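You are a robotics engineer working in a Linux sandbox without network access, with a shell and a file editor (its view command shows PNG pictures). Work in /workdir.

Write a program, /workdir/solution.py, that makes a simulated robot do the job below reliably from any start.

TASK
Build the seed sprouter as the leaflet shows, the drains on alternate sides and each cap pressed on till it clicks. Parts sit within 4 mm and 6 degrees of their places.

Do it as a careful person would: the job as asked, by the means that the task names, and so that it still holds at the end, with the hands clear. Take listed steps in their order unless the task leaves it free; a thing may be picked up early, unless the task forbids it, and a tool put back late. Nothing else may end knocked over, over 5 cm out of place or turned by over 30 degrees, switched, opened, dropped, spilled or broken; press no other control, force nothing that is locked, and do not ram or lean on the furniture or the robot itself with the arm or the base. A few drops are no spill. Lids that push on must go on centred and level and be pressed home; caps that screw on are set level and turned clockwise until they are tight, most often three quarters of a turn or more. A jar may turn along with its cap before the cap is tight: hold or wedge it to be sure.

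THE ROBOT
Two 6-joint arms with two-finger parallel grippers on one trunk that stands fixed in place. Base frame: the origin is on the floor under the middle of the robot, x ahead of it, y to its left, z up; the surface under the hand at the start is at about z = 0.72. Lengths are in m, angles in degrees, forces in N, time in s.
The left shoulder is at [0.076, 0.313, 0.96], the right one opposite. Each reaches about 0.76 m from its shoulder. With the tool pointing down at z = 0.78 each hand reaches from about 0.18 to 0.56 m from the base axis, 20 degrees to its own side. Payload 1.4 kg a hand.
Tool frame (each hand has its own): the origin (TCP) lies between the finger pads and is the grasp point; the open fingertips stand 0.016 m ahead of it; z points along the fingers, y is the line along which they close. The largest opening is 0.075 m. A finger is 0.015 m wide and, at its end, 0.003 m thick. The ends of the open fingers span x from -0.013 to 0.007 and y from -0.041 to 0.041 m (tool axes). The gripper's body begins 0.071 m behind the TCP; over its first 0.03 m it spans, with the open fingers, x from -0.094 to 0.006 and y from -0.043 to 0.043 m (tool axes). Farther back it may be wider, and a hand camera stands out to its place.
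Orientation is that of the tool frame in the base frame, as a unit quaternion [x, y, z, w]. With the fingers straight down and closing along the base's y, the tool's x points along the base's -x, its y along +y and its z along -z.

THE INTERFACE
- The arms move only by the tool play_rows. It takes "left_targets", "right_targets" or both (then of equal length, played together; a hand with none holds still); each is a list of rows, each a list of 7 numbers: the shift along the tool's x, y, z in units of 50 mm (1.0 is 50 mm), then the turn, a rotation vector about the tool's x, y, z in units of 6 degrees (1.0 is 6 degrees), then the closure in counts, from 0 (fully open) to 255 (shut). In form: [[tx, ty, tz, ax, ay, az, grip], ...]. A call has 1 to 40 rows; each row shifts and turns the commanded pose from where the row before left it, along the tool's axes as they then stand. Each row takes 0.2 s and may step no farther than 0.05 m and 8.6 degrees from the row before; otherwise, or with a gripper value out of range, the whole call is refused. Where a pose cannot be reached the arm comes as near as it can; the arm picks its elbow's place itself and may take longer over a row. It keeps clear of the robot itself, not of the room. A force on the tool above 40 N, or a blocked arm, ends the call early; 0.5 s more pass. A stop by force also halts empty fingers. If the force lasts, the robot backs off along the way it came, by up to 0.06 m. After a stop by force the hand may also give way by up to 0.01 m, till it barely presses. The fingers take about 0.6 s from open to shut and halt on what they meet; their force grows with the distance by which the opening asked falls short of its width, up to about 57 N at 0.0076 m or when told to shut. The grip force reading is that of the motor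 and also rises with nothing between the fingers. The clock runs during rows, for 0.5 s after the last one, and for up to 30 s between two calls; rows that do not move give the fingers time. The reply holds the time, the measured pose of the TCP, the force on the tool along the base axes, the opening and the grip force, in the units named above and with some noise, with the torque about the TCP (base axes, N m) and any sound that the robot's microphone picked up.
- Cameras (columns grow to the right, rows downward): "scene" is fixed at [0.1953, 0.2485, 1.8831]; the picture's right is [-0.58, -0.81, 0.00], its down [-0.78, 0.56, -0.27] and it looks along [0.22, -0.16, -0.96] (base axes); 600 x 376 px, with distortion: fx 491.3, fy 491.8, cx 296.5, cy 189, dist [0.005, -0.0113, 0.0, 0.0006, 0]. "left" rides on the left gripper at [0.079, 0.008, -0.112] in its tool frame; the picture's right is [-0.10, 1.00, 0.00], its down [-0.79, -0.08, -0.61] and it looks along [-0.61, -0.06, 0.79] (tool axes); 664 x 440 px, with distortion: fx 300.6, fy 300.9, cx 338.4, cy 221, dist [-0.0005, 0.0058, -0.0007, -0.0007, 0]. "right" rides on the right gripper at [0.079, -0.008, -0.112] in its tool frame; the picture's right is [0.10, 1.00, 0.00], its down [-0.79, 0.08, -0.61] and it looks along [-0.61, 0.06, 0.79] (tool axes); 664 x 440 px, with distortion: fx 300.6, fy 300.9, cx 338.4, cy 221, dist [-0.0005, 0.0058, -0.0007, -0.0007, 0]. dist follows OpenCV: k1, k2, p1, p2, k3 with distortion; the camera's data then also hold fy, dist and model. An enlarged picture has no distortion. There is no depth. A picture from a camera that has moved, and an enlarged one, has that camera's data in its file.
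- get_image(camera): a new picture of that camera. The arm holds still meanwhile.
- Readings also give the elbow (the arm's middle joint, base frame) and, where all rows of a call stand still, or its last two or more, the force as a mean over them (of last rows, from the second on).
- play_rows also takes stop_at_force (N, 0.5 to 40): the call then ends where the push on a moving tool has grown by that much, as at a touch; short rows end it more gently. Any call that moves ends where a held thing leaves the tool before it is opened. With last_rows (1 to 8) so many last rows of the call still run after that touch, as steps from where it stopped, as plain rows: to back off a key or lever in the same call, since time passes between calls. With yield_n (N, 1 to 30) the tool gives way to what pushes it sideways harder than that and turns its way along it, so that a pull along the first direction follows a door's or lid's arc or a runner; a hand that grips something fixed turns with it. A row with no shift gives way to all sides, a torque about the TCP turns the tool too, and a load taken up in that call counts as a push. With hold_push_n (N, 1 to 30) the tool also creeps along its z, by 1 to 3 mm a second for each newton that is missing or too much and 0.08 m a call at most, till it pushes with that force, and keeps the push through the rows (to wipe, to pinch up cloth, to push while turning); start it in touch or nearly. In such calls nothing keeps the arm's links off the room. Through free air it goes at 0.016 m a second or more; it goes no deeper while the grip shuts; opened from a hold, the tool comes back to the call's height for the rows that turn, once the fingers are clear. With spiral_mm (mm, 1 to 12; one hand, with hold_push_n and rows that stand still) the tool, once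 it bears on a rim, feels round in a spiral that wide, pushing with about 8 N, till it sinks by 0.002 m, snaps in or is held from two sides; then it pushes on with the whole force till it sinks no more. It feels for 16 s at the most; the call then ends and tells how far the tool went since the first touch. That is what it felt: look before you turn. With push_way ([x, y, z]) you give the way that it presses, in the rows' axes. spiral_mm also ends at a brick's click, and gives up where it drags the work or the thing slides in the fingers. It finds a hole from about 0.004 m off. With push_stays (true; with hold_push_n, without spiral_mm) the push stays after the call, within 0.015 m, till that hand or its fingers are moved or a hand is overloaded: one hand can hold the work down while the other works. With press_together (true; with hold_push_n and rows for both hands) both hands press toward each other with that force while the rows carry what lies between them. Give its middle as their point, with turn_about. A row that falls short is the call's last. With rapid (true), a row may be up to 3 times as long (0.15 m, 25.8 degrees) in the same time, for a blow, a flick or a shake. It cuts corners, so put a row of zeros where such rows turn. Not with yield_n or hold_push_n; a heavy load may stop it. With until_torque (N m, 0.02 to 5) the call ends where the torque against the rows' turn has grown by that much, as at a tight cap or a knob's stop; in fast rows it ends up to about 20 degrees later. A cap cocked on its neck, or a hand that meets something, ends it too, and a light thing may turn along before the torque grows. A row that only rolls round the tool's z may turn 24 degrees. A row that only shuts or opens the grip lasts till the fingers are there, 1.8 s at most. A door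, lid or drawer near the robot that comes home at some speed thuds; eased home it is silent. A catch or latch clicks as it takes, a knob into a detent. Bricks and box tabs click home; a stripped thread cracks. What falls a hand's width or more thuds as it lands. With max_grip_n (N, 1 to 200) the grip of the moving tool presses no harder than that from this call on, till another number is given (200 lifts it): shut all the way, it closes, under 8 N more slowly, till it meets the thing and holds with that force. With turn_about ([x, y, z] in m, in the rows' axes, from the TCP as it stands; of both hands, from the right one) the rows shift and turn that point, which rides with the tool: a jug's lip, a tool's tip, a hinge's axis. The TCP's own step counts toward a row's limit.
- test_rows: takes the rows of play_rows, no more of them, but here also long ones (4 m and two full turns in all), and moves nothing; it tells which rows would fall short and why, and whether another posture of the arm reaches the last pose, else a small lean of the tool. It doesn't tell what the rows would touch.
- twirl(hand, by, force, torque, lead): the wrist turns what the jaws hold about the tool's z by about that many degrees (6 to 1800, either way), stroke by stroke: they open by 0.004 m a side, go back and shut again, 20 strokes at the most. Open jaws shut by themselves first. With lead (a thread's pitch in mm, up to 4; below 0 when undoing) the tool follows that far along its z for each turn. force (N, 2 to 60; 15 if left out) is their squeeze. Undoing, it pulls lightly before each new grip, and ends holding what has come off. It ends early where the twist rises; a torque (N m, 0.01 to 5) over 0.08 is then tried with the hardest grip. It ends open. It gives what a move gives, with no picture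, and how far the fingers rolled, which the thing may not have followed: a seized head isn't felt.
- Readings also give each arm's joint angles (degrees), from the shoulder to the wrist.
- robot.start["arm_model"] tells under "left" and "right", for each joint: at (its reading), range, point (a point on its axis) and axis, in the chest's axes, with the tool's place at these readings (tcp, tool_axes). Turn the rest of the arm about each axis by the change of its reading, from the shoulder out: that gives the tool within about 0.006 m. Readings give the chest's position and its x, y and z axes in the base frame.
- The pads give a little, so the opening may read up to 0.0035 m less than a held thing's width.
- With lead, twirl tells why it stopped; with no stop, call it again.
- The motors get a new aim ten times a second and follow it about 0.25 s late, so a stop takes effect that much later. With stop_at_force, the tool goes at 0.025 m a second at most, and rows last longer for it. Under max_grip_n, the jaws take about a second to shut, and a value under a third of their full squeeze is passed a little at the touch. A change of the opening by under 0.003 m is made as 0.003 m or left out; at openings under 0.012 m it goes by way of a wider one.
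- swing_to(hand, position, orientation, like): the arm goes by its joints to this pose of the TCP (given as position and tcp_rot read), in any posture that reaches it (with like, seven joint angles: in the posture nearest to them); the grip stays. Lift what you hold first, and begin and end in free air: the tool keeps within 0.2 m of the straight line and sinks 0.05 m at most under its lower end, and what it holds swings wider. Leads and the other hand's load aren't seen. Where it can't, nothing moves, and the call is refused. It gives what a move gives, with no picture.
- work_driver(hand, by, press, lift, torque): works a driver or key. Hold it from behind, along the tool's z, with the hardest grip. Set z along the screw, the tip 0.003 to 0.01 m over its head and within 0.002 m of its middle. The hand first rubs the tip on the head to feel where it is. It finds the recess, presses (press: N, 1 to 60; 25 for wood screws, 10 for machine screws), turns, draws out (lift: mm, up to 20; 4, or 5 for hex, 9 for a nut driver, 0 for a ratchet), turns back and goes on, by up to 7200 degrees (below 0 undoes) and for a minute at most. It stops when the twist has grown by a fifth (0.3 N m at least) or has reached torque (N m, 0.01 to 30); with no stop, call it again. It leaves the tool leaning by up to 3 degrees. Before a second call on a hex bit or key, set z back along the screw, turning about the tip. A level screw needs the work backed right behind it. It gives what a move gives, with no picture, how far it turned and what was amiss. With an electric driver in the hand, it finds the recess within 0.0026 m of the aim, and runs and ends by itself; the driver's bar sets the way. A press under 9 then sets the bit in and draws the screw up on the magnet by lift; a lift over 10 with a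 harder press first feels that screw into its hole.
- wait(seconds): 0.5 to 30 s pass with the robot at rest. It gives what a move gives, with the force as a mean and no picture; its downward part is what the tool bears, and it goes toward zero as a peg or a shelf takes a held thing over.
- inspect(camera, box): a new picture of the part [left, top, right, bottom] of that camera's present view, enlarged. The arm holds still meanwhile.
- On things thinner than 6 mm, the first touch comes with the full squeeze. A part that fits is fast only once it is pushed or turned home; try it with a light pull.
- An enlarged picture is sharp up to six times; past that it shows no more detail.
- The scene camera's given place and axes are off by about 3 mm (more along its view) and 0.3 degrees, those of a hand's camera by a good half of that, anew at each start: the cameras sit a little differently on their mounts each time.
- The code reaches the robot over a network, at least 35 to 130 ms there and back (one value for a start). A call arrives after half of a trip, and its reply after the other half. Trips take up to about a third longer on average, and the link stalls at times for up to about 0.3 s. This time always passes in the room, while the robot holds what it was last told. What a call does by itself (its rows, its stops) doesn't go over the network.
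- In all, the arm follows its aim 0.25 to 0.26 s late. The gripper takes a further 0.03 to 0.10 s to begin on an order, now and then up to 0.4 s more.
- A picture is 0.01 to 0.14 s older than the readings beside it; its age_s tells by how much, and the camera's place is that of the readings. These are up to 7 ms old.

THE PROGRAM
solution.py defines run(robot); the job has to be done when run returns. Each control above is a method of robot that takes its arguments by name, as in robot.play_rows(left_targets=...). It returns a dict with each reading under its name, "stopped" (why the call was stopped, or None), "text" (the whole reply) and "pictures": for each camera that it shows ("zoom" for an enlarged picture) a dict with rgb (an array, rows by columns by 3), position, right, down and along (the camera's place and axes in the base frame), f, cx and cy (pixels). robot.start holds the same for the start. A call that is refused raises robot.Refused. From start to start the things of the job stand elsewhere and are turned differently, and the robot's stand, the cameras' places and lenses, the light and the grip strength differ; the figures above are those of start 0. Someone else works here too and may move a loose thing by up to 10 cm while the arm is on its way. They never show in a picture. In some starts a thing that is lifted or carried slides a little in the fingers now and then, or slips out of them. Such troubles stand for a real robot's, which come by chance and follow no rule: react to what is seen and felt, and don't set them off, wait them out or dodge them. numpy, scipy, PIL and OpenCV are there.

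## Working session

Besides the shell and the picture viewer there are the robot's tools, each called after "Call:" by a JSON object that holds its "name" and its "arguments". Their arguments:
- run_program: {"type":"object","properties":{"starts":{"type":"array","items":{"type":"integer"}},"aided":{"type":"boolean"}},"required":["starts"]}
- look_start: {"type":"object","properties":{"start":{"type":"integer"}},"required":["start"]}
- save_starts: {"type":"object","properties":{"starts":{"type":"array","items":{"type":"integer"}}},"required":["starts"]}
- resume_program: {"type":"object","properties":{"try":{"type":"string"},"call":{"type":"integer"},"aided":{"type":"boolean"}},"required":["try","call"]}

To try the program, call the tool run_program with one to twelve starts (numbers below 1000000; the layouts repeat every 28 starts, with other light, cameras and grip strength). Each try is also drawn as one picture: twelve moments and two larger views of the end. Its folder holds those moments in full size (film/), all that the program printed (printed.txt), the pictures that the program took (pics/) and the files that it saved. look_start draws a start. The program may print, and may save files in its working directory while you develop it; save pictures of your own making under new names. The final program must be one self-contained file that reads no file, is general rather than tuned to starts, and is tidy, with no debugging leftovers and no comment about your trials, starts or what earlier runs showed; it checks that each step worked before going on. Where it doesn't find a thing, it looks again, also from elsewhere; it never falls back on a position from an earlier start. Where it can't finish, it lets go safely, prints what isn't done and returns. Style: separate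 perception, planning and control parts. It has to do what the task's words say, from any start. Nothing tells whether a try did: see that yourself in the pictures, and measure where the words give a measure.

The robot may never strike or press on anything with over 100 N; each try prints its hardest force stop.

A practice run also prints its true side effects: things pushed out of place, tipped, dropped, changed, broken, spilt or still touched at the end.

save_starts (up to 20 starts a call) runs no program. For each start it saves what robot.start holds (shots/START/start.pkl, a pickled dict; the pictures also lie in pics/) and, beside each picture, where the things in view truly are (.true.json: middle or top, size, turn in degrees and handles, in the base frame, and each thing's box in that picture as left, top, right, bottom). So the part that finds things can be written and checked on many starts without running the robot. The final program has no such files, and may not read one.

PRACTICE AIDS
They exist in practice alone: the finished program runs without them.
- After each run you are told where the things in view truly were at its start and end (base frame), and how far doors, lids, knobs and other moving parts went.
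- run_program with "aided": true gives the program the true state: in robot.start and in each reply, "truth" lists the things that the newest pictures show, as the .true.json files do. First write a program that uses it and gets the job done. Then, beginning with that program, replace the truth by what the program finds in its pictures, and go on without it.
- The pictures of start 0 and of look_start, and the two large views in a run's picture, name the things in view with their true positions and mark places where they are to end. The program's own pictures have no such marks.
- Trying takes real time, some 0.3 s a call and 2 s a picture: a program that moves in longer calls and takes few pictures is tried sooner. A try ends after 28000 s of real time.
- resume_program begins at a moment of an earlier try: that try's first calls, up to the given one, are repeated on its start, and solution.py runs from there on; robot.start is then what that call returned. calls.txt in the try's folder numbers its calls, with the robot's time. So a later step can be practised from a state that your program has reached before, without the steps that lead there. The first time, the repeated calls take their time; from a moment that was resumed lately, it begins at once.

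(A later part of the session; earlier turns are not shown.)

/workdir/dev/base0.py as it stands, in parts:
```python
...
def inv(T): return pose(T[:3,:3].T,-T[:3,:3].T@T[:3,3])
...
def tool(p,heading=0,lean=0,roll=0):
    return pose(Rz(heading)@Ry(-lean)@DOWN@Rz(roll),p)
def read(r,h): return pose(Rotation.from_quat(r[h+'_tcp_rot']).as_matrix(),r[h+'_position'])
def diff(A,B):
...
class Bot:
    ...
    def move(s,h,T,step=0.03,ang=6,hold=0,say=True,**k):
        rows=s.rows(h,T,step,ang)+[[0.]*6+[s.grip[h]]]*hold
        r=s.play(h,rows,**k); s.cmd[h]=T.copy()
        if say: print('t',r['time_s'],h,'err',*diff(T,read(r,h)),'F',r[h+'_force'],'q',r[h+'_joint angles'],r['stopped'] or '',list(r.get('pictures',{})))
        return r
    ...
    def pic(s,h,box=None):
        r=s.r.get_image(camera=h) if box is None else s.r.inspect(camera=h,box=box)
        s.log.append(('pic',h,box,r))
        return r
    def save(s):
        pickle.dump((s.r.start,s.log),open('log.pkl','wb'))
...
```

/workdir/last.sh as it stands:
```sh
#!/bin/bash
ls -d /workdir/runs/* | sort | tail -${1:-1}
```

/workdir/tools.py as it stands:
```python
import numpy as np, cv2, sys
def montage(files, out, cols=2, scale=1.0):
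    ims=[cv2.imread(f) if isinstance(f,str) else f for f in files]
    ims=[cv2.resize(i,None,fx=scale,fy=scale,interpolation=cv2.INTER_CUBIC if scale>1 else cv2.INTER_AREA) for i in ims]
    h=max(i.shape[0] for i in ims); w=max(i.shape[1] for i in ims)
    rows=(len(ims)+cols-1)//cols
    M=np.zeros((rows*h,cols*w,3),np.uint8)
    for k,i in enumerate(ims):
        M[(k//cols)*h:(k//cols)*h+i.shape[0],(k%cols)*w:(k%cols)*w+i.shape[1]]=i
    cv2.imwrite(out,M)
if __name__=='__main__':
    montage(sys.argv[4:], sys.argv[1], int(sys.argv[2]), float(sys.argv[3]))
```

Call:
{"name": "run_program", "arguments": {"starts": [0], "aided": true}}

```text
start 0: the program ran to its end; ended at 88 s after 81 calls; force stops 0; side effects: none; picture: runs/007_start0/film.png
truly, at the start (base frame, m): green seed tray middle [0.468, 0.275, 0.741], turned -12.0 degrees; white tray divider middle [0.423, -0.263, 0.739], turned -109.0 degrees; green seed tray middle [0.606, 0.548, 0.741], turned 59.0 degrees; white tray divider middle [0.41, -0.301, 0.739], turned -109.0 degrees; green seed tray middle [0.263, 0.524, 0.741], turned 140.0 degrees; white tray divider middle [0.397, -0.339, 0.739], turned -109.0 degrees; blue water tray middle [0.39, -0.117, 0.741], turned -80.0 degrees; sprouter lid middle [0.588, -0.196, 0.74], turned -88.0 degrees; red siphon cap middle [0.305, 0.185, 0.73], turned 46.0 degrees; red siphon cap middle [0.559, 0.148, 0.73], turned 58.0 degrees; red siphon cap middle [0.49, 0.438, 0.73], turned 102.0 degrees; red siphon cap middle [0.558, 0.054, 0.73], turned -55.0 degrees; yellow vent cap middle [0.6, 0.269, 0.728], turned 163.0 degrees; white drip dish middle [0.422, 0.05, 0.743], turned -90.0 degrees; divider holder middle [0.41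, -0.301, 0.728], turned -109.0 degrees; froth sieve middle [0.397, -0.45, 0.734], turned -90.0 degrees
truly, at the end (base frame, m): green seed tray middle [0.468, 0.275, 0.741], turned -12.0 degrees; white tray divider middle [0.423, -0.263, 0.739], turned -109.0 degrees; green seed tray middle [0.606, 0.548, 0.741], turned 59.0 degrees; white tray divider middle [0.41, -0.301, 0.739], turned -109.0 degrees; green seed tray middle [0.263, 0.524, 0.741], turned 140.0 degrees; white tray divider middle [0.397, -0.339, 0.739], turned -109.0 degrees; blue water tray middle [0.39, -0.117, 0.741], turned -80.0 degrees; sprouter lid middle [0.588, -0.197, 0.74], turned -88.0 degrees; red siphon cap middle [0.305, 0.185, 0.73], turned 46.0 degrees; red siphon cap middle [0.559, 0.148, 0.73], turned 58.0 degrees; red siphon cap middle [0.489, 0.434, 0.73], turned 102.0 degrees; red siphon cap middle [0.558, 0.054, 0.73], turned -55.0 degrees; yellow vent cap middle [0.561, 0.24, 0.728], turned 160.0 degrees; white drip dish middle [0.422, 0.05, 0.743], turned -90.0 degrees; divider holder middle [0.41, -0.301, 0.728], turned -109.0 degrees; utensil crock middle [0.802, 0.49, 0.8], turned 90.0 degrees
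lid [0.588, -0.196, 0.74] -88.0 0
t 18.9 right err [-2.9  0.4  2.3] [ 0.39 -2.41 -0.2 ] F [-4.5, -0.4, 1.1] q [11.2, 75.5, 0.0, 34.1, 57.9, 90.3, 1.4]  []
grip 255 0.0315 57.0 None
lid [0.42, -0.125, 0.927] -87.0 1
t 35.4 right err [-2.2  0.7  2.2] [ 0.35 -2.88 -0.54] F [-7.9, -0.4, 1.5] q [11.2, 74.8, 0.0, 35.6, 56.7, 90.5, 1.6]  []
grip 0 0.0744 0.0 None
yellow [0.563, 0.238, 0.728] 159.0 0
t 46.6 left err [-1.   0.9 -1.6] [ 0.04  0.41 -0.34] F [6.3, -0.3, -0.3] q [6.9, 64.2, 0.0, 60.7, 40.6, 91.7, 6.3]  []
grip 255 0.0264 56.7 None
yellow [0.456, 0.151, 0.959] 109.0 55
t 62.2 left err [-1.   0.5  1.1] [-0.11  0.07 -0.01] F [-5.5, 1.7, 0.2] q [6.9, 63.5, 0.0, 61.4, 40.3, 91.6, 6.7]  []
grip 80 0.0516 0.0 None
red [0.49, 0.438, 0.73] 102.0 0
t 69.6 left err [-0.4  0.8  2.4] [-0.09 -0.08 -0.18] F [-2.9, -1.1, 0.9] q [-17.8, 50.9, 0.0, 85.7, 28.4, 89.2, -2.9]  []
grip 255 0.0177 57.1 None
red [0.458, 0.145, 0.956] 49.0 55
t 85.7 left err [-0.6  0.4  2.3] [-0.2  -0.09 -0.19] F [-3.9, -2.4, 1.4] q [-17.8, 50.7, 0.0, 86.1, 28.1, 89.1, -2.8]  []
grip 80 0.0516 0.1 None
```

```bash
cd /workdir; R=$(./last.sh); ls $R/pics/*.png | xargs -n1 basename | tr '\n' ' '; python3 tools.py tmp/a.png 3 0.9 $(ls $R/pics/*zoom.png | head -9); python3 tools.py tmp/b.png 4 0.7 $(ls $R/pics/*zoom.png | tail -n +10)
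```

```text
000_left.png 000_right.png 000_scene.png 003_right.png 004_zoom.png 007_right.png 008_zoom.png 010_right.png 011_zoom.png 014_right.png 015_right.png 016_zoom.png 017_zoom.png 019_right.png 020_zoom.png 021_zoom.png 025_right.png 028_right.png 032_left.png 033_left.png 034_zoom.png 035_zoom.png 047_left.png 048_left.png 049_zoom.png 052_left.png 053_zoom.png 057_left.png 058_zoom.png 061_right.png 062_right.png 063_zoom.png 073_left.png 074_left.png 075_zoom.png 078_left.png 079_zoom.png 083_left.png 084_zoom.png 087_right.png 088_right.png 089_zoom.png 
```

View /workdir/tmp/a.png

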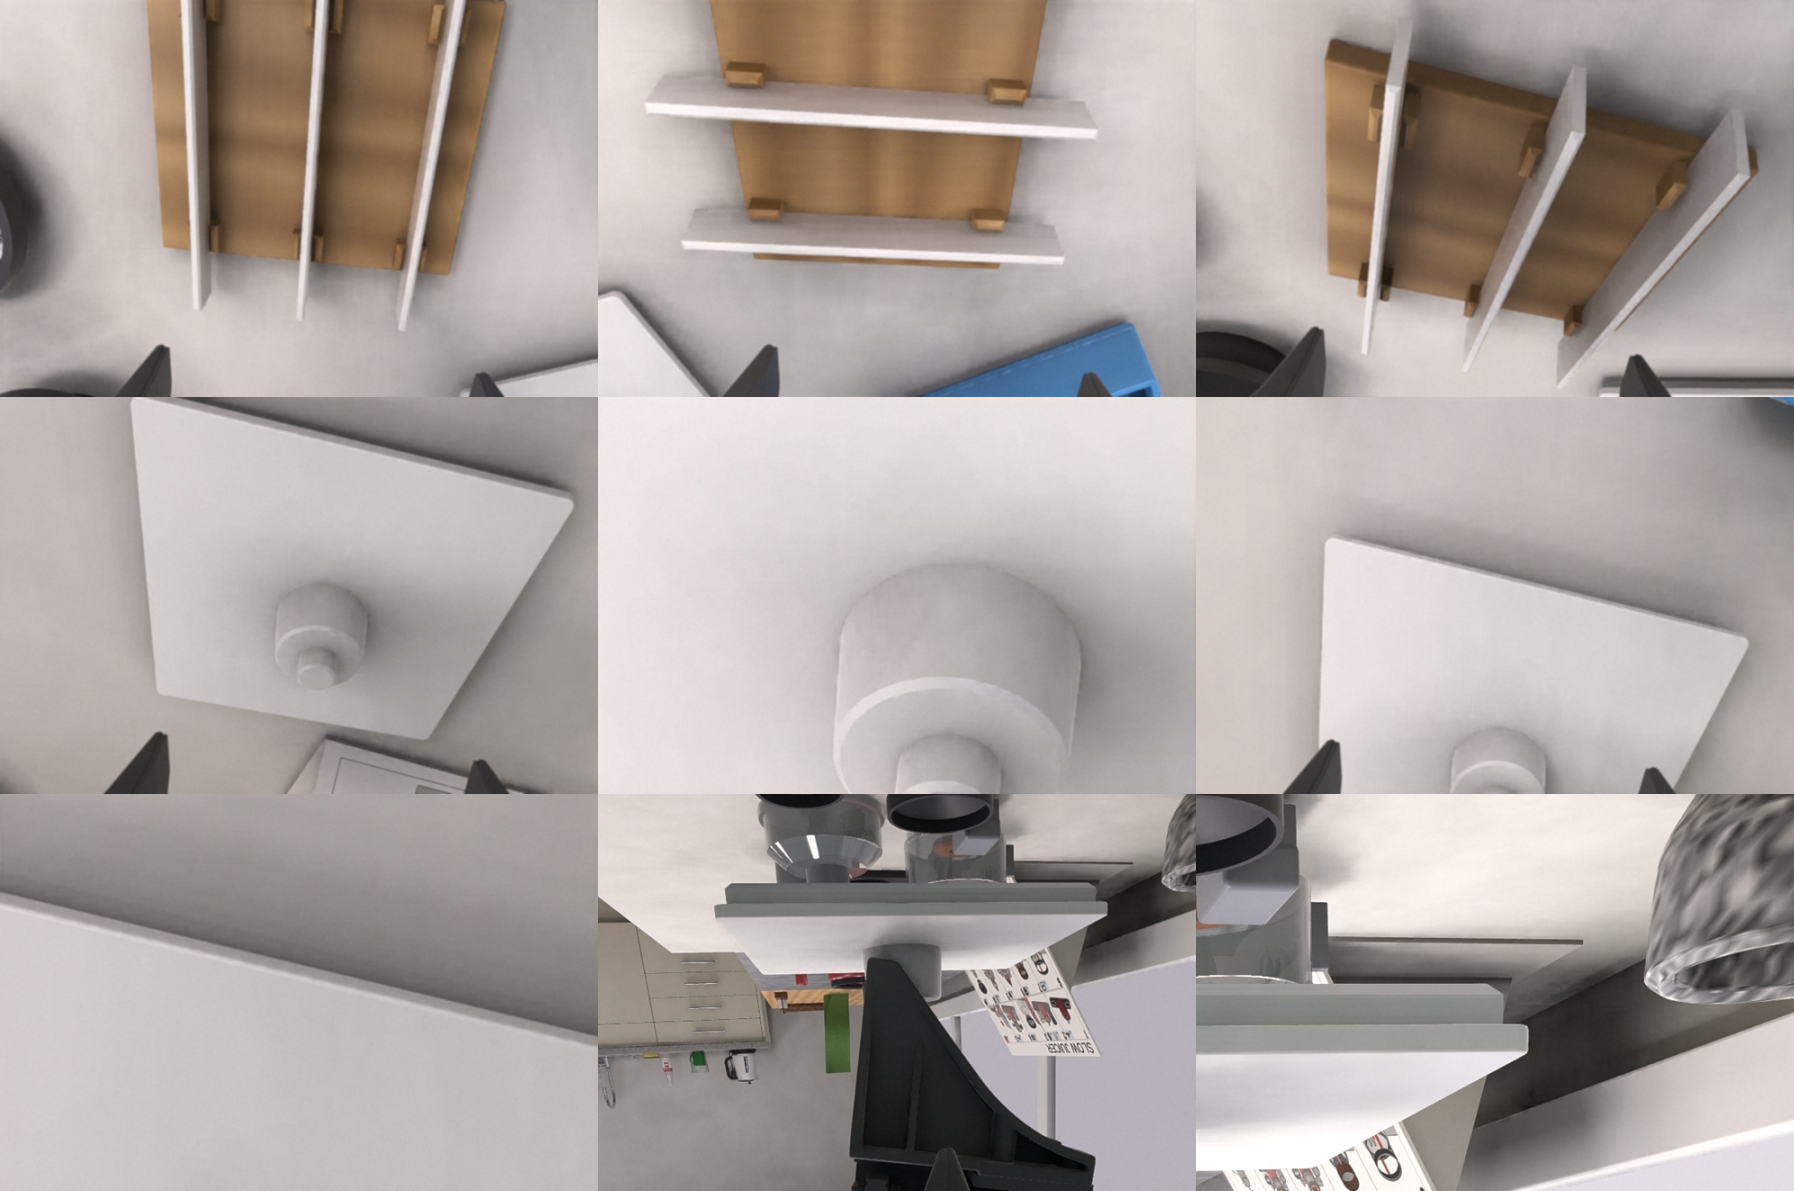

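View /workdir/tmp/b.png

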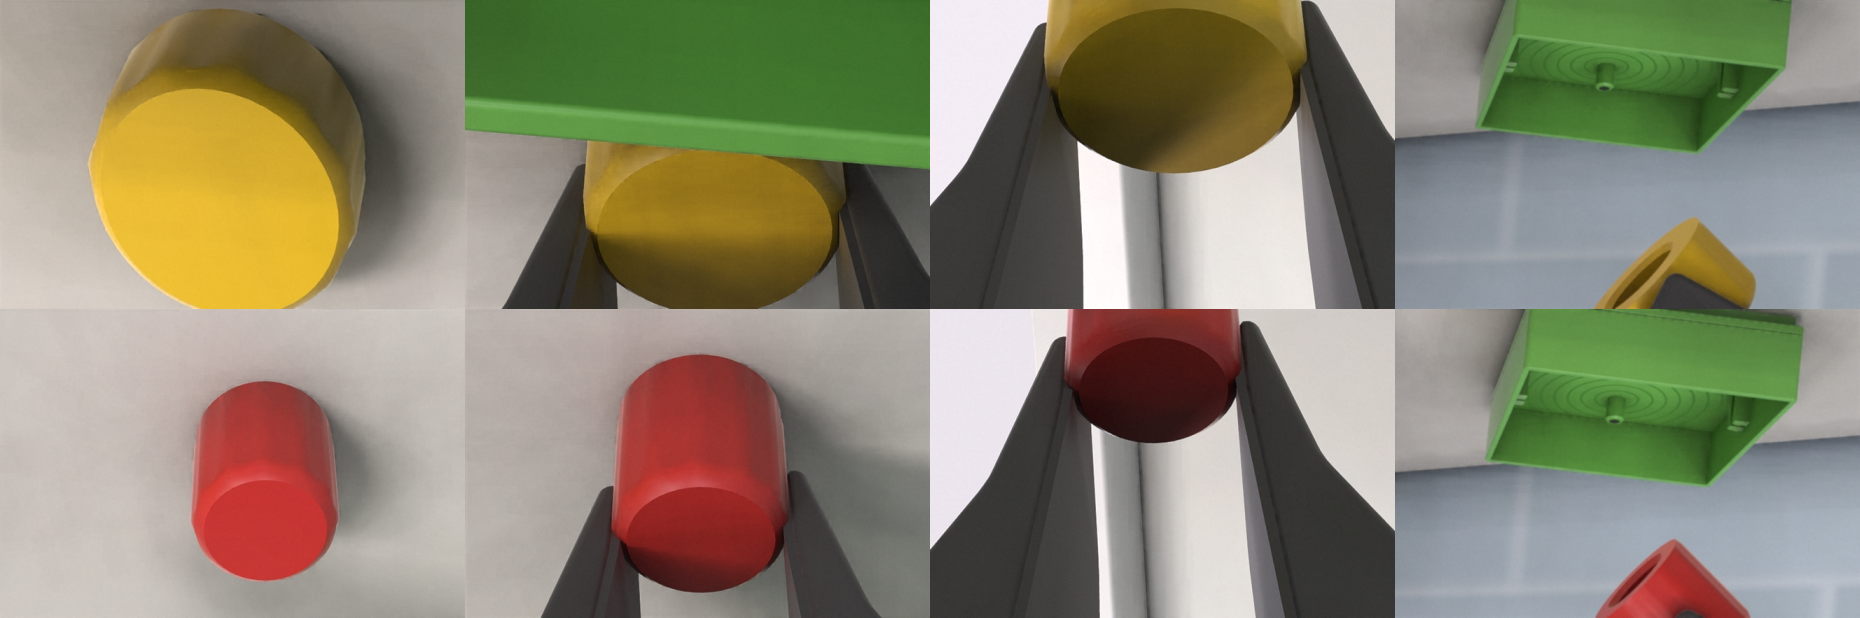

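```bash
cd /workdir/dev && cat > p1_geometry.py <<'EOF'
"""Builds the seed sprouter: dish, three seed trays, water tray, lid, dividers and caps.

The file has four parts. Geometry holds the parts' and the gripper's measures. Perception finds
the parts in pictures and fits their edges. Planning chooses grasps and paths. Control moves the
arms, checks each step and runs the job.
"""
import itertools
import math

import cv2
import numpy as np
from scipy.spatial.transform import Rotation

# ======================================================================================
# Geometry
# ======================================================================================

MM = 0.001
DEG = math.pi / 180
TABLE = 0.72
HANDS = ("left", "right")
UP = np.array([0.0, 0.0, 1.0])


def rot(vector):
    return cv2.Rodrigues(np.array(vector, float))[0]


def rotvec(matrix):
    return Rotation.from_matrix(matrix).as_rotvec()


def rot_z(angle):
    c, s = math.cos(angle), math.sin(angle)
    return np.array([[c, -s, 0.0], [s, c, 0.0], [0.0, 0.0, 1.0]])


def rot_y(angle):
    c, s = math.cos(angle), math.sin(angle)
    return np.array([[c, 0.0, s], [0.0, 1.0, 0.0], [-s, 0.0, c]])


def pose(turn=None, place=(0.0, 0.0, 0.0)):
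    result = np.eye(4)
    if turn is not None:
        result[:3, :3] = turn
    result[:3, 3] = place
    return result


def inverse(frame):
    return pose(frame[:3, :3].T, -frame[:3, :3].T @ frame[:3, 3])


def apply(frame, points):
    return np.asarray(points, float) @ frame[:3, :3].T + frame[:3, 3]


def shifted(frame, shift):
    return pose(frame[:3, :3], frame[:3, 3] + shift)


def nudged(frame, step):
    """The frame after a step (shift, rotation vector) in base axes about its own origin."""
    return pose(rot(step[3:]) @ frame[:3, :3], frame[:3, 3] + step[:3])


def step_between(start, end):
    """The step for which nudged(start, step) is end."""
    return np.r_[end[:3, 3] - start[:3, 3], rotvec(end[:3, :3] @ start[:3, :3].T)]


def upright(x, y, z, yaw=0.0):
    return pose(rot_z(yaw), (x, y, z))


def yaw_of(frame):
    return math.atan2(frame[1, 0] - frame[0, 1], frame[0, 0] + frame[1, 1])


def tilt_of(frame):
    return math.acos(min(1.0, max(-1.0, frame[2, 2])))


def levelled(frame, z=None):
    return upright(frame[0, 3], frame[1, 3], frame[2, 3] if z is None else z, yaw_of(frame))


def wrap(angle, period=2 * math.pi):
    return (angle + period / 2) % period - period / 2


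def length(vector):
    return float(np.linalg.norm(vector))


def skew(v):
    return np.array([[0.0, -v[2], v[1]], [v[2], 0.0, -v[0]], [-v[1], v[0], 0.0]])


def tool_pose(place, heading, lean=0.0):
    """Fingers down, camera on the side opposite to the heading, tips leaning toward the heading."""
    return pose(rot_z(heading) @ rot_y(-lean) @ np.diag([-1.0, 1.0, -1.0]), place)


def spread(shift, turn):
    """Covariance of a step from its standard deviations (one number or three for each half)."""
    return np.diag(np.r_[np.ones(3) * shift, np.ones(3) * turn] ** 2)


def lever(origin, point):
    """Turns a step of a body, taken about origin, into the same step taken about point."""
    result = np.eye(6)
    result[:3, 3:] = -skew(np.asarray(point) - origin)
    return result


class Box:
    def __init__(self, low, high):
        self.low, self.high = np.array(low) * MM, np.array(high) * MM

    def crossing(self, points, ways):
        """Where along the rays they enter and leave the box."""
        ways = np.where(np.abs(ways) < 1e-9, 1e-9, ways)
        a, b = (self.low + 0.2 * MM - points) / ways, (self.high - 0.2 * MM - points) / ways
        return np.minimum(a, b).max(1), np.maximum(a, b).min(1)

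    def distance(self, points):
        over = np.maximum(self.low - points, points - self.high)
        return np.linalg.norm(np.maximum(over, 0), axis=-1) + np.minimum(over.max(-1), 0)


class Cylinder:
    """Upright, with its axis at x = offset."""

    def __init__(self, radius, bottom, top, offset=0.0):
        self.radius, self.bottom, self.top = radius * MM, bottom * MM, top * MM
        self.axis = np.array([offset * MM, 0.0])

    def crossing(self, points, ways):
        p, d = points[:, :2] - self.axis, ways[:, :2]
        a, b = (d * d).sum(1) + 1e-12, (p * d).sum(1)
        square = b * b - a * ((p * p).sum(1) - (self.radius - 0.2 * MM) ** 2)
        root = np.sqrt(np.maximum(square, 0))
        rise = np.where(np.abs(ways[:, 2]) < 1e-9, 1e-9, ways[:, 2])
        u, v = (self.bottom + 0.2 * MM - points[:, 2]) / rise, (self.top - 0.2 * MM - points[:, 2]) / rise
        return np.maximum((-b - root) / a, np.minimum(u, v)), np.minimum((-b + root) / a, np.maximum(u, v))

    def distance(self, points):
        out = np.linalg.norm(points[..., :2] - self.axis, axis=-1) - self.radius
        over = np.maximum(self.bottom - points[..., 2], points[..., 2] - self.top)
        return np.hypot(np.maximum(out, 0), np.maximum(over, 0)) + np.minimum(np.maximum(out, over), 0)


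MAIN, MINOR, RING = 0, 1, 2


class Shape:
    """A part's solids and the edges that show in pictures. Measures in mm, origin under its middle."""

    def __init__(self, name, colour, size, solids):
        self.name, self.colour, self.solids = name, colour, solids
        self.size = np.array(size) * MM
        self.middle = np.array([0.0, 0.0, self.size[2] / 2])
        self.corners = np.array(list(itertools.product((-0.5, 0.5), (-0.5, 0.5), (0, 1)))) * self.size
        self.points, self.tangents, self.kinds = np.zeros((0, 3)), np.zeros((0, 3)), np.zeros(0, int)
        self.outlines = []

    def add(self, points, tangents, kind):
        self.points = np.vstack([self.points, points * MM])
        self.tangents = np.vstack([self.tangents, tangents])
        self.kinds = np.r_[self.kinds, np.full(len(points), kind)]

    def line(self, start, end, count, kind=MAIN):
        start, way = np.array(start, float), np.subtract(end, start)
        share = (np.arange(count)[:, None] + 0.5) / count
        self.add(start + share * way, np.tile(way / length(way), (count, 1)), kind)

    def rectangle(self, half_x, half_y, z, count, kind=MAIN):
        for sign in (-1, 1):
            self.line((sign * half_x, 2 - half_y, z), (sign * half_x, half_y - 2, z), count, kind)
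            self.line((2 - half_x, sign * half_y, z), (half_x - 2, sign * half_y, z), count, kind)

    def circle(self, radius, z, count, kind=MAIN, offset=0.0, within=np.inf):
        angle = np.arange(count) * 2 * math.pi / count
        points = np.c_[offset + radius * np.cos(angle), radius * np.sin(angle), np.full(count, z)]
        keep = np.abs(points[:, :2]).max(1) < within
        self.add(points[keep], np.c_[-np.sin(angle), np.cos(angle), 0 * angle][keep], kind)

    def edges(self, eye):
        """Points, tangents and kinds of the edges, with the round sides' outlines as seen from eye."""
        points, tangents, kinds = [self.points], [self.tangents], [self.kinds]
        for side, count, kind in self.outlines:
            way = eye[:2] - side.axis
            if length(way) > 1.5 * side.radius:
                heights = np.linspace(side.bottom + MM, side.top - MM, count)
                for sign in (-1, 1):
                    angle = math.atan2(way[1], way[0]) + sign * math.acos(side.radius / length(way))
                    foot = side.axis + side.radius * np.array([math.cos(angle), math.sin(angle)])
                    points.append(np.c_[np.tile(foot, (count, 1)), heights])
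                    tangents.append(np.tile(UP, (count, 1)))
                    kinds.append(np.full(count, kind))
        return np.vstack(points), np.vstack(tangents), np.concatenate(kinds)

    def hides(self, points, eye):
        """Which points (in the part's frame) the part hides from the eye."""
        hidden = np.zeros(len(points), bool)
        for solid in self.solids:
            enter, leave = solid.crossing(points, eye - points)
            hidden |= np.minimum(leave, 1.0) > np.maximum(enter, 0.0) + 1e-6
        return hidden

    def distance(self, points):
        return np.min([solid.distance(points) for solid in self.solids], axis=0)


OUTER, INNER, FOOT, FLOOR, RIM, DRAIN = 65.0, 62.5, 6.0, 9.0, 42.0, 34.0


def walls(bottom, top):
    return [Box((-OUTER, -OUTER, bottom), (-INNER, OUTER, top)), Box((INNER, -OUTER, bottom), (OUTER, OUTER, top)),
            Box((-OUTER, -OUTER, bottom), (OUTER, -INNER, top)), Box((-OUTER, INNER, bottom), (OUTER, OUTER, top))]


def add_rim(shape, bottom, top):
    shape.rectangle(OUTER - 0.1, OUTER - 0.1, top - 0.1, 22)
    shape.rectangle(INNER, INNER, top - 0.1, 22)
    shape.rectangle(OUTER - 0.1, OUTER - 0.1, bottom + 0.1, 12, MINOR)
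    for x, y in itertools.product((-1, 1), repeat=2):
        shape.line((x * (OUTER - 0.4), y * (OUTER - 0.4), bottom + 3), (x * (OUTER - 0.4), y * (OUTER - 0.4), top - 3), 5, MINOR)


def tray_shape(name, colour, ribs):
    solids = walls(FOOT, RIM) + [Box((-OUTER, -OUTER, FOOT), (OUTER, OUTER, FLOOR)), Cylinder(5, FLOOR, 19.5, DRAIN)]
    if ribs:
        solids += [Box((-6, 54, FLOOR), (6, INNER, 27)), Box((-6, -INNER, FLOOR), (6, -54, 27))]
    shape = Shape(name, colour, (130, 130, RIM), solids)
    add_rim(shape, FOOT, RIM)
    shape.circle(3.0, 21.0, 12, MINOR, DRAIN)
    for ring in range(11):
        shape.circle(11.9 + 7.45 * ring, FLOOR, 24 + 4 * ring, RING, DRAIN, within=58)
    return shape


def dish_shape():
    shape = Shape("drip dish", "white", (130, 130, 46), walls(0, 46) + [Box((-OUTER, -OUTER, 0), (OUTER, OUTER, 3))])
    add_rim(shape, 0, 46)
    shape.rectangle(INNER, INNER, 3, 8, MINOR)
    return shape


def lid_shape():
    knob, nipple = Cylinder(16, 10, 28.5), Cylinder(7, 30, 38.5)
    shape = Shape("lid", "white", (130, 130, 40), [Box((-OUTER, -OUTER, FOOT), (OUTER, OUTER, 10)), knob, nipple])
    shape.rectangle(OUTER - 0.1, OUTER - 0.1, 9.9, 26)
    shape.rectangle(OUTER - 0.1, OUTER - 0.1, FOOT + 0.1, 16, MINOR)
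    shape.circle(16, 10, 32, MINOR)
    shape.circle(16, 28.5, 32, MINOR)
    shape.circle(7, 38.5, 16, MINOR)
    shape.outlines = [(knob, 8, MINOR), (nipple, 4, MINOR)]
    return shape


def cap_shape(name, colour, radius, height):
    side = Cylinder(radius, 0, height - 1.5)
    shape = Shape(name, colour, (2 * radius, 2 * radius, height), [side, Cylinder(radius - 1.5, 0, height)])
    shape.circle(radius, 0, 48)
    shape.circle(radius - 1.5, height, 36)
    shape.outlines = [(side, 12, MAIN)]
    return shape


def divider_shape():
    shape = Shape("divider", "white", (3, 122, 22), [Box((-1.5, -61, 0), (1.5, 61, 22))])
    for sign in (-1, 1):
        shape.line((sign * 1.5, -59, 22), (sign * 1.5, 59, 22), 30)
        shape.line((sign * 1.5, -59, 0), (sign * 1.5, 59, 0), 20, MINOR)
        for z in (0, 22):
            shape.line((-0.6, sign * 61, z), (0.6, sign * 61, z), 3, MINOR)
        for x in (-1.5, 1.5):
            shape.line((x, sign * 61, 2), (x, sign * 61, 20), 8, MINOR)
    return shape


def holder_shape():
    shape = Shape("divider holder", "wood", (116, 90, 17), [Box((-58, -45, 0), (58, 45, 8))])
    shape.rectangle(58, 45, 8, 24)
    shape.rectangle(58, 45, 0, 16, MINOR)
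    return shape


SEED_TRAY = tray_shape("seed tray", "green", ribs=True)
WATER_TRAY = tray_shape("water tray", "blue", ribs=False)
DISH, LID, DIVIDER, HOLDER = dish_shape(), lid_shape(), divider_shape(), holder_shape()
SIPHON_CAP, VENT_CAP = cap_shape("siphon cap", "red", 9.5, 20), cap_shape("vent cap", "yellow", 14, 16)
TRAYS, CAPS = (SEED_TRAY, WATER_TRAY), (SIPHON_CAP, VENT_CAP)
HOLDER_SLOTS = [upright(x * MM, 0, 8 * MM) for x in (-40, 0, 40)]

# A finger's sections in the tool frame: z, the least and the greatest x, and its thickness (mm).
FINGER = ((16, -4, 6, 3), (0, -13, 6.5, 6), (-30, -33, 7, 17), (-48, -58, 7, 24), (-60, -92, 7, 29), (-71, -94, 7, 29))
# The gripper's body as boxes in the tool frame (mm): slide, motor, and the camera on its stalk.
BODY = (((-94, -48, -101), (8, 48, -66)), ((-32, -32, -200), (32, 32, -101)), ((25, -14, -142), (104, 14, -108)))


def gripper_hulls(opening):
    """The fingers and the body as corner points of convex pieces in the tool frame."""
    hulls = []
    for sign in (-1, 1):
        for sections in zip(FINGER, FINGER[1:]):
            hulls.append(np.array([(x * MM, sign * (opening / 2 + y * MM), z * MM)
                                   for z, low, high, thick in sections for x in (low, high) for y in (0, thick)]))
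    return hulls + [np.array(list(itertools.product(*zip(low, high)))) * MM for low, high in BODY]


EOF
cat > p2_fit.py <<'EOF'
# ======================================================================================
# Perception
# ======================================================================================


class Picture:
    """A picture with its lens, the best guess of the camera's true pose, and what the grippers hide."""

    def __init__(self, data):
        self.rgb = np.asarray(data["rgb"])
        self.height, self.width = self.rgb.shape[:2]
        u, _, v = np.linalg.svd(np.column_stack([data["right"], data["down"], data["along"]]))
        self.read_pose = pose(u @ v, data["position"])
        self.pose = self.read_pose
        self.focal = np.array([data["f"], data.get("fy", data["f"])], float)
        self.centre = np.array([data["cx"], data["cy"]], float) - 0.5
        self.lens = np.array(data.get("dist", np.zeros(5)), float)
        self.tones = cv2.GaussianBlur(np.sqrt(self.rgb.astype(np.float32) / 255), (0, 0), 0.6)
        self.hidden = np.zeros((self.height, self.width), np.uint8)

    @property
    def eye(self):
        return self.pose[:3, 3]

    def project(self, points):
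        local = apply(inverse(self.pose), points)
        depth = np.maximum(local[..., 2], 5 * MM)
        x, y = local[..., 0] / depth, local[..., 1] / depth
        k1, k2, p1, p2, k3 = self.lens
        r = np.minimum(x * x + y * y, 3.0)
        gain = 1 + r * (k1 + r * (k2 + r * k3))
        return np.stack([x * gain + p2 * r + 2 * (p1 * x * y + p2 * x * x) * (r < 3),
                         y * gain + p1 * r + 2 * (p2 * x * y + p1 * y * y) * (r < 3)], -1) * self.focal + self.centre

    def rays(self, pixels):
        plain = (np.asarray(pixels, float).reshape(-1, 1, 2) - self.centre) / self.focal
        plain = cv2.undistortPoints(plain, np.eye(3), self.lens).reshape(-1, 2)
        ways = np.c_[plain, np.ones(len(plain))] @ self.pose[:3, :3].T
        return ways / np.linalg.norm(ways, axis=1)[:, None]

    def on_level(self, pixels, z):
        ways = self.rays(pixels)
        return self.eye + ways * ((z - self.eye[2]) / np.minimum(ways[:, 2], -0.02))[:, None]

    def shows(self, pixels, border=3):
        column, row = np.round(np.clip(pixels, -1, 1e4)).astype(int).T
        inside = (column >= border) & (column < self.width - border) & (row >= border) & (row < self.height - border)
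        return inside & (self.hidden[np.clip(row, 0, self.height - 1), np.clip(column, 0, self.width - 1)] == 0)

    def hide(self, hulls, margin):
        """Marks convex bodies (corner points in the base frame), grown by the margin, as hiding."""
        for corners in hulls:
            depth = apply(inverse(self.pose), corners)[:, 2]
            if depth.min() > 15 * MM:
                outline = cv2.convexHull(np.clip(self.project(corners), -5000, 5000).round().astype(np.int32))
                cv2.fillConvexPoly(self.hidden, outline, 1)
                cv2.polylines(self.hidden, [outline], True, 1, max(1, int(2 * margin * self.focal[0] / depth.mean())))


def sample(image, pixels):
    pixels = pixels.astype(np.float32)
    return cv2.remap(image, pixels[..., 0], pixels[..., 1], cv2.INTER_LINEAR, borderMode=cv2.BORDER_REPLICATE)


def visible_edges(picture, shape, frame, others=()):
    """The part's edge points (base frame) that should show, with their tangents and kinds."""
    eye = apply(inverse(frame), picture.eye)
    points, tangents, kinds = shape.edges(eye)
    keep = ~shape.hides(points, eye)
    points = apply(frame, points)
    for other, other_frame in others:
        back = inverse(other_frame)
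        keep &= ~other.hides(apply(back, points), apply(back, picture.eye))
    keep &= picture.shows(picture.project(points)) & ((points - picture.eye) @ picture.pose[:3, 2] > 20 * MM)
    return points[keep], tangents[keep] @ frame[:3, :3].T, kinds[keep]


class EdgeEvidence:
    """For each visible edge point of a part: the picture's edges across it, and how a step moves it."""

    CANDIDATES = 5

    def __init__(self, picture, shape, frame, doubt, others):
        points, tangents, self.kinds = visible_edges(picture, shape, frame, others)
        self.count = len(points)
        if not self.count:
            return
        pixels = picture.project(points)
        along = picture.project(points + 0.1 * MM * tangents) - pixels
        along /= np.linalg.norm(along, axis=1)[:, None] + 1e-12
        across = np.c_[-along[:, 1], along[:, 0]]
        slope = np.stack([((picture.project(points + 0.01 * MM * axis) - pixels) * across).sum(1) / (0.01 * MM)
                          for axis in np.eye(3)], 1)
        self.jacobian = np.c_[slope, np.cross(points - frame[:3, 3], slope)]
        sway = np.sqrt(np.einsum("ni,ij,nj->n", self.jacobian, doubt, self.jacobian))
        self.reach = float(np.clip(2.5 * np.percentile(sway, 80), 4, 45))
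        per_mm = float(np.median(np.linalg.norm(slope, axis=1))) * MM
        self.grain = max(1.0, per_mm / 3.5)
        self._find_candidates(picture, pixels, along, across, per_mm)

    def _find_candidates(self, picture, pixels, along, across, per_mm):
        gap = int(round(2 * self.grain))
        width = max(3, int(round(2.2 * per_mm)))
        pad = max(gap, width)
        offsets = np.arange(-int(2 * self.reach) - pad, int(2 * self.reach) + pad + 1) * 0.5
        line = pixels[:, None] + across[:, None] * offsets[None, :, None]
        profile = np.mean([sample(picture.tones, line + along[:, None] * a) for a in (-3, -1.5, 0, 1.5, 3)], axis=0)
        size = len(offsets)

        def part(shift):
            return profile[:, pad + shift:size - pad + shift]

        response = np.linalg.norm(part(gap) - part(-gap), axis=2)
        groove = np.minimum(part(width).sum(2), part(-width).sum(2)) - part(0).sum(2)
        smooth = (part(width) + part(-width)).sum(2) / 2 - part(0).sum(2)
        ring = self.kinds == RING
        response[ring] = np.maximum(smooth, 0)[ring]
        peaks = np.zeros_like(response)
        peaks[:, 1:-1] = response[:, 1:-1] * ((response[:, 1:-1] > response[:, :-2]) & (response[:, 1:-1] >= response[:, 2:]))
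        peaks[ring] *= (groove > 0.3 * smooth)[ring]
        best = np.clip(np.argsort(-peaks, axis=1)[:, :self.CANDIDATES], 1, peaks.shape[1] - 2)
        rows = np.arange(len(peaks))[:, None]
        before, at, after = response[rows, best - 1], response[rows, best], response[rows, best + 1]
        fine = np.clip(0.5 * (before - after) / np.minimum(before - 2 * at + after, -1e-9), -0.5, 0.5)
        self.offsets = offsets[pad + best] + 0.5 * fine
        strength = peaks[rows, best] ** 2
        found = pixels[:, None] + across[:, None] * self.offsets[..., None]
        self.weights = strength / (strength + 0.016 ** 2) * picture.shows(found.reshape(-1, 2), 1).reshape(best.shape)


class Fit:
    """A fitted pose, what the pictures tell of it, and the share of each kind of edge that was found."""

    def __init__(self, frame, information, kinds, support):
        self.frame, self.information = frame, information
        self.seen = int((kinds == MAIN).sum())
        self.main, self.minor, self.rings = (float(support[kinds == kind].mean()) if (kinds == kind).sum() > 5 else 0.0
                                             for kind in (MAIN, MINOR, RING))


def fit_edges(pictures, shape, guess, doubt, others=(), rounds=3):
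    """Fits the part's pose to the edges in the pictures. Doubt is the covariance of the guess."""
    belief = np.linalg.inv(doubt)
    frame, search = guess, doubt
    result = Fit(guess, np.zeros((6, 6)), np.zeros(0), np.zeros(0))
    for turn in range(rounds):
        evidence = [EdgeEvidence(picture, shape, frame, search, others) for picture in pictures]
        evidence = [e for e in evidence if e.count]
        if sum(e.count for e in evidence) < 12:
            break
        jacobian = np.vstack([e.jacobian / e.grain for e in evidence])
        offsets = np.vstack([e.offsets / e.grain for e in evidence]).astype(np.float32)
        weights = np.vstack([e.weights for e in evidence]).astype(np.float32)
        kinds = np.concatenate([e.kinds for e in evidence])
        worth = np.choose(kinds, (1.0, 0.6, 0.6))
        reach = max(e.reach / e.grain for e in evidence)
        home = step_between(frame, guess)

        def likeness(steps, width, stride=1):
            moved = (steps @ jacobian[::stride].T).astype(np.float32)
            miss = offsets[None, ::stride] - moved[:, :, None]
            return weights[::stride] * np.exp(-0.5 * np.minimum((miss / width) ** 2, 40))

        def merit(steps, width, stride=1):
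            away = steps - home
            gain = np.log(likeness(steps, width, stride).max(2) + 0.25) @ worth[::stride]
            return 0.25 * stride * gain - 0.5 * np.einsum("ki,ij,kj->k", away, belief, away)

        steps, widths = np.zeros((1, 6)), (1.2, 0.8, 0.6, 0.6)
        if turn == 0 and reach > 5:
            draws = np.random.default_rng(0).standard_normal((1500, 6)) * np.linspace(0.2, 1.1, 1500)[:, None]
            draws = draws @ np.linalg.cholesky(search).T
            coarse = max(1.5, reach / 7)
            ranked = np.argsort(-merit(draws, coarse, max(1, len(kinds) // 130)))
            steps, widths = np.vstack([steps, draws[ranked[:15]]]), np.geomspace(coarse, 0.6, 12)
        for width in widths:
            like = likeness(steps, width)
            share = like / (like.sum(2, keepdims=True) + 0.15) * (worth / (4 * max(width, 0.7) ** 2))[:, None]
            information = (jacobian.T * share.sum(2)[:, None]) @ jacobian
            pull = (share * offsets).sum(2) @ jacobian + belief @ home
            steps = np.linalg.solve(information + belief, pull[..., None])[..., 0]
        best = int(np.argmax(merit(steps, 0.8)))
        frame = nudged(frame, steps[best])
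        result = Fit(frame, information[best], kinds, likeness(steps[best:best + 1], 1.0)[0].max(1))
        search = np.linalg.inv(information[best] + belief)
    return result


EOF
cat > dbg.py <<'EOF'
import glob, json, pickle, sys, os, time
def load(run,n):
    f=glob.glob(f'/workdir/runs/{run}*/pics/{n:03d}_*.png')[0]
    d=json.load(open(f[:-4]+'.json')); d['rgb']=cv2.imread(f)[:,:,::-1].copy()
    return Picture(d)
def overlay(pic,items,scale=1.5,others=(),mask=True):
    im=pic.rgb[:,:,::-1].copy()
    if mask:
        e=cv2.morphologyEx(pic.hidden,cv2.MORPH_GRADIENT,np.ones((2,2),np.uint8))>0; im[e]=(255,255,0)
    im=cv2.resize(im,None,fx=scale,fy=scale,interpolation=cv2.INTER_CUBIC)
    for shape,T in items:
        P,_,K=visible_edges(pic,shape,T,others)
        for u,k in zip(pic.project(P),K):
            cv2.circle(im,tuple(np.round(((u+0.5)*scale-0.5)*16).astype(int).tolist()),14,[(255,0,255),(255,60,0),(0,0,160)][k],-1,cv2.LINE_AA,4)
    return im
def fmt(step): return '[%s] mm [%s] deg'%(' '.join('%5.1f'%x for x in step[:3]/MM),' '.join('%5.2f'%x for x in step[3:]/DEG))
def truth_pose(t):
    return upright(t['centre'][0],t['centre'][1],t['foot_top_z'][0],t['yaw']*DEG)
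SHAPES={'green seed tray':SEED_TRAY,'blue water tray':WATER_TRAY,'white drip dish':DISH,'sprouter lid':LID,'red siphon cap':SIPHON_CAP,'yellow vent cap':VENT_CAP,'white tray divider':DIVIDER,'divider holder':HOLDER}
sys.path.insert(0,'/workdir')
from tools import montage
EOF
cat > lib.py <<'EOF'
import glob as _g
for _f in sorted(_g.glob('/workdir/dev/p[0-9]*_*.py'))+['/workdir/dev/dbg.py']:
    exec(compile(open(_f).read(),_f,'exec'))
EOF
cat > e4.py <<'EOF'
def run(robot):
    b=Bot(robot)
    rng=np.random.default_rng(1)
    seen={}
    for t in robot.start['truth']: seen[t['name'],tuple(t['centre'])]=t
    for h,sg in (('left',1),('right',-1)):
        b.grip[h]=255
        b.move(h,tool([0.30,sg*0.3,1.0],0,15),say=False)
    for h,sg in (('left',1),('right',-1)):
        for k in range(14):
            az=math.radians(sg*rng.uniform(-50,25 if sg>0 else 0)); r=rng.uniform(0.22,0.46); z=rng.uniform(0.88,1.02)
            lean=rng.uniform(0,25)+(z-0.88)*80; roll=rng.uniform(-50,50) if k%2 else rng.uniform(-10,10)
            T=tool([0.06+r*math.cos(az),sg*0.3+r*math.sin(az),z],math.degrees(az)+rng.uniform(-15,15),lean,roll)
            b.move(h,T,step=0.045,ang=8,say=False); b.pic(h)
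        b.move(h,tool([0.25,sg*0.35,1.0],0,15),step=0.045,ang=8,say=False)
    b.save()
EOF
cat base0.py e4.py > ../solution.py
```

```text
(no output)
```

Call:
{"name": "run_program", "arguments": {"starts": [0,1,3,6], "aided": true}}

```text
start 0: the program ran to its end; ended at 56 s after 60 calls; force stops 0; side effects: none; picture: runs/008_start0/film.png
truly, at the start (base frame, m): green seed tray middle [0.468, 0.275, 0.741], turned -12.0 degrees; white tray divider middle [0.423, -0.263, 0.739], turned -109.0 degrees; green seed tray middle [0.606, 0.548, 0.741], turned 59.0 degrees; white tray divider middle [0.41, -0.301, 0.739], turned -109.0 degrees; green seed tray middle [0.263, 0.524, 0.741], turned 140.0 degrees; white tray divider middle [0.397, -0.339, 0.739], turned -109.0 degrees; blue water tray middle [0.39, -0.117, 0.741], turned -80.0 degrees; sprouter lid middle [0.588, -0.196, 0.74], turned -88.0 degrees; red siphon cap middle [0.305, 0.185, 0.73], turned 46.0 degrees; red siphon cap middle [0.559, 0.148, 0.73], turned 58.0 degrees; red siphon cap middle [0.49, 0.438, 0.73], turned 102.0 degrees; red siphon cap middle [0.558, 0.054, 0.73], turned -55.0 degrees; yellow vent cap middle [0.6, 0.269, 0.728], turned 163.0 degrees; white drip dish middle [0.422, 0.05, 0.743], turned -90.0 degrees; divider holder middle [0.41, -0.301, 0.728], turned -109.0 degrees; froth sieve middle [0.397, -0.45, 0.734], turned -90.0 degrees
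truly, at the end (base frame, m): green seed tray middle [0.468, 0.275, 0.741], turned -12.0 degrees; white tray divider middle [0.423, -0.263, 0.739], turned -109.0 degrees; green seed tray middle [0.606, 0.548, 0.741], turned 59.0 degrees; white tray divider middle [0.41, -0.301, 0.739], turned -109.0 degrees; green seed tray middle [0.263, 0.524, 0.741], turned 140.0 degrees; white tray divider middle [0.397, -0.339, 0.739], turned -109.0 degrees; blue water tray middle [0.39, -0.117, 0.741], turned -80.0 degrees; sprouter lid middle [0.588, -0.196, 0.74], turned -88.0 degrees; red siphon cap middle [0.305, 0.185, 0.73], turned 46.0 degrees; red siphon cap middle [0.559, 0.148, 0.73], turned 58.0 degrees; red siphon cap middle [0.49, 0.438, 0.73], turned 102.0 degrees; red siphon cap middle [0.558, 0.054, 0.73], turned -55.0 degrees; yellow vent cap middle [0.6, 0.269, 0.728], turned 163.0 degrees; froth sieve middle [0.397, -0.45, 0.734], turned -90.0 degrees; divider holder middle [0.41, -0.301, 0.728], turned -109.0 degrees; juicer lid middle [0.422, -0.582, 0.768], turned 90.0 degrees

start 1: the program ran to its end; ended at 54 s after 60 calls; force stops 0; side effects: none; picture: runs/008_start1/film.png
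truly, at the start (base frame, m): green seed tray middle [0.34, 0.209, 0.741], turned -88.0 degrees; white tray divider middle [0.328, -0.253, 0.739], turned -96.0 degrees; green seed tray middle [0.427, 0.372, 0.741], turned -90.0 degrees; white tray divider middle [0.324, -0.293, 0.739], turned -96.0 degrees; green seed tray middle [0.322, 0.552, 0.741], turned 109.0 degrees; white tray divider middle [0.32, -0.333, 0.739], turned -96.0 degrees; blue water tray middle [0.375, -0.123, 0.741], turned -88.0 degrees; sprouter lid middle [0.694, -0.201, 0.74], turned -90.0 degrees; red siphon cap middle [0.657, 0.492, 0.73], turned -124.0 degrees; red siphon cap middle [0.6, 0.165, 0.73], turned -166.0 degrees; red siphon cap middle [0.231, 0.318, 0.73], turned 65.0 degrees; red siphon cap middle [0.542, 0.129, 0.73], turned -76.0 degrees; yellow vent cap middle [0.531, 0.412, 0.728], turned 95.0 degrees; white drip dish middle [0.422, 0.05, 0.743], turned -90.0 degrees; divider holder middle [0.324, -0.293, 0.728], turned -96.0 degrees
truly, at the end (base frame, m): green seed tray middle [0.34, 0.209, 0.741], turned -88.0 degrees; white tray divider middle [0.328, -0.253, 0.739], turned -96.0 degrees; green seed tray middle [0.427, 0.372, 0.741], turned -90.0 degrees; white tray divider middle [0.324, -0.293, 0.739], turned -96.0 degrees; green seed tray middle [0.322, 0.552, 0.741], turned 109.0 degrees; white tray divider middle [0.32, -0.333, 0.739], turned -96.0 degrees; blue water tray middle [0.375, -0.123, 0.741], turned -88.0 degrees; sprouter lid middle [0.694, -0.201, 0.74], turned -90.0 degrees; red siphon cap middle [0.657, 0.492, 0.73], turned -124.0 degrees; red siphon cap middle [0.6, 0.165, 0.73], turned -166.0 degrees; red siphon cap middle [0.231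, 0.318, 0.73], turned 65.0 degrees; red siphon cap middle [0.542, 0.129, 0.73], turned -76.0 degrees; yellow vent cap middle [0.531, 0.412, 0.728], turned 95.0 degrees; divider holder middle [0.324, -0.293, 0.728], turned -96.0 degrees; froth sieve middle [0.397, -0.45, 0.734], turned -90.0 degrees; juicer lid middle [0.422, -0.582, 0.768], turned 90.0 degrees

start 3: the program ran to its end; ended at 56 s after 60 calls; force stops 0; side effects: none; picture: runs/008_start3/film.png
truly, at the start (base frame, m): green seed tray middle [0.641, 0.058, 0.741], turned -169.0 degrees; white tray divider middle [0.435, -0.195, 0.739], turned -123.0 degrees; green seed tray middle [0.5, 0.377, 0.741], turned 60.0 degrees; white tray divider middle [0.414, -0.229, 0.739], turned -123.0 degrees; green seed tray middle [0.601, 0.563, 0.741], turned -110.0 degrees; white tray divider middle [0.392, -0.263, 0.739], turned -123.0 degrees; blue water tray middle [0.455, -0.056, 0.741], turned -95.0 degrees; sprouter lid middle [0.594, -0.233, 0.74], turned -92.0 degrees; red siphon cap middle [0.516, 0.23, 0.73], turned 78.0 degrees; red siphon cap middle [0.628, 0.424, 0.73], turned 5.0 degrees; red siphon cap middle [0.565, 0.202, 0.73], turned -65.0 degrees; red siphon cap middle [0.257, 0.161, 0.73], turned -61.0 degrees; yellow vent cap middle [0.645, 0.294, 0.728], turned 78.0 degrees; divider holder middle [0.414, -0.229, 0.728], turned -123.0 degrees; white drip dish middle [0.472, 0.1, 0.743], turned -90.0 degrees; froth sieve middle [0.447, -0.4, 0.734], turned -90.0 degrees
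truly, at the end (base frame, m): green seed tray middle [0.641, 0.058, 0.741], turned -169.0 degrees; white tray divider middle [0.435, -0.195, 0.739], turned -123.0 degrees; green seed tray middle [0.5, 0.377, 0.741], turned 60.0 degrees; white tray divider middle [0.414, -0.229, 0.739], turned -123.0 degrees; green seed tray middle [0.601, 0.563, 0.741], turned -110.0 degrees; white tray divider middle [0.392, -0.263, 0.739], turned -123.0 degrees; blue water tray middle [0.455, -0.056, 0.741], turned -95.0 degrees; sprouter lid middle [0.594, -0.233, 0.74], turned -92.0 degrees; red siphon cap middle [0.516, 0.23, 0.73], turned 78.0 degrees; red siphon cap middle [0.628, 0.424, 0.73], turned 5.0 degrees; red siphon cap middle [0.565, 0.202, 0.73], turned -65.0 degrees; red siphon cap middle [0.257, 0.161, 0.73], turned -61.0 degrees; yellow vent cap middle [0.645, 0.294, 0.728], turned 78.0 degrees; froth sieve middle [0.447, -0.4, 0.734], turned -90.0 degrees; divider holder middle [0.414, -0.229, 0.728], turned -123.0 degrees; juicer lid middle [0.472, -0.532, 0.768], turned 90.0 degrees

start 6: the program ran to its end; ended at 57 s after 60 calls; force stops 0; side effects: none; picture: runs/008_start6/film.png
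truly, at the start (base frame, m): green seed tray middle [0.251, 0.119, 0.741], turned -122.0 degrees; white tray divider middle [0.492, -0.269, 0.739], turned -63.0 degrees; green seed tray middle [0.435, 0.336, 0.741], turned 47.0 degrees; white tray divider middle [0.51, -0.305, 0.739], turned -63.0 degrees; green seed tray middle [0.403, 0.521, 0.741], turned -7.0 degrees; white tray divider middle [0.529, -0.34, 0.739], turned -63.0 degrees; blue water tray middle [0.415, -0.146, 0.741], turned -90.0 degrees; sprouter lid middle [0.582, -0.03, 0.74], turned -10.0 degrees; red siphon cap middle [0.571, 0.588, 0.73], turned 136.0 degrees; red siphon cap middle [0.712, 0.334, 0.73], turned -105.0 degrees; red siphon cap middle [0.538, 0.076, 0.73], turned 176.0 degrees; red siphon cap middle [0.554, 0.477, 0.73], turned 85.0 degrees; yellow vent cap middle [0.55, 0.188, 0.728], turned 119.0 degrees; white drip dish middle [0.422, 0.0, 0.743], turned -90.0 degrees; divider holder middle [0.51, -0.305, 0.728], turned -63.0 degrees; froth sieve middle [0.397, -0.5, 0.734], turned -90.0 degrees
truly, at the end (base frame, m): green seed tray middle [0.251, 0.119, 0.741], turned -122.0 degrees; white tray divider middle [0.492, -0.269, 0.739], turned -63.0 degrees; green seed tray middle [0.435, 0.336, 0.741], turned 47.0 degrees; white tray divider middle [0.51, -0.305, 0.739], turned -63.0 degrees; green seed tray middle [0.403, 0.521, 0.741], turned -7.0 degrees; white tray divider middle [0.529, -0.34, 0.739], turned -63.0 degrees; blue water tray middle [0.415, -0.146, 0.741], turned -90.0 degrees; sprouter lid middle [0.582, -0.03, 0.74], turned -10.0 degrees; red siphon cap middle [0.571, 0.588, 0.73], turned 136.0 degrees; red siphon cap middle [0.712, 0.334,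 0.73], turned -105.0 degrees; red siphon cap middle [0.538, 0.076, 0.73], turned 176.0 degrees; red siphon cap middle [0.554, 0.477, 0.73], turned 85.0 degrees; yellow vent cap middle [0.55, 0.188, 0.728], turned 119.0 degrees; froth sieve middle [0.397, -0.5, 0.734], turned -90.0 degrees; divider holder middle [0.51, -0.305, 0.728], turned -63.0 degrees; feed hopper middle [0.517, -0.5, 0.741], turned -90.0 degrees
```

```bash
cd /workdir; ./last.sh 4
```

```text
/workdir/runs/008_start0
/workdir/runs/008_start1
/workdir/runs/008_start3
/workdir/runs/008_start6
```

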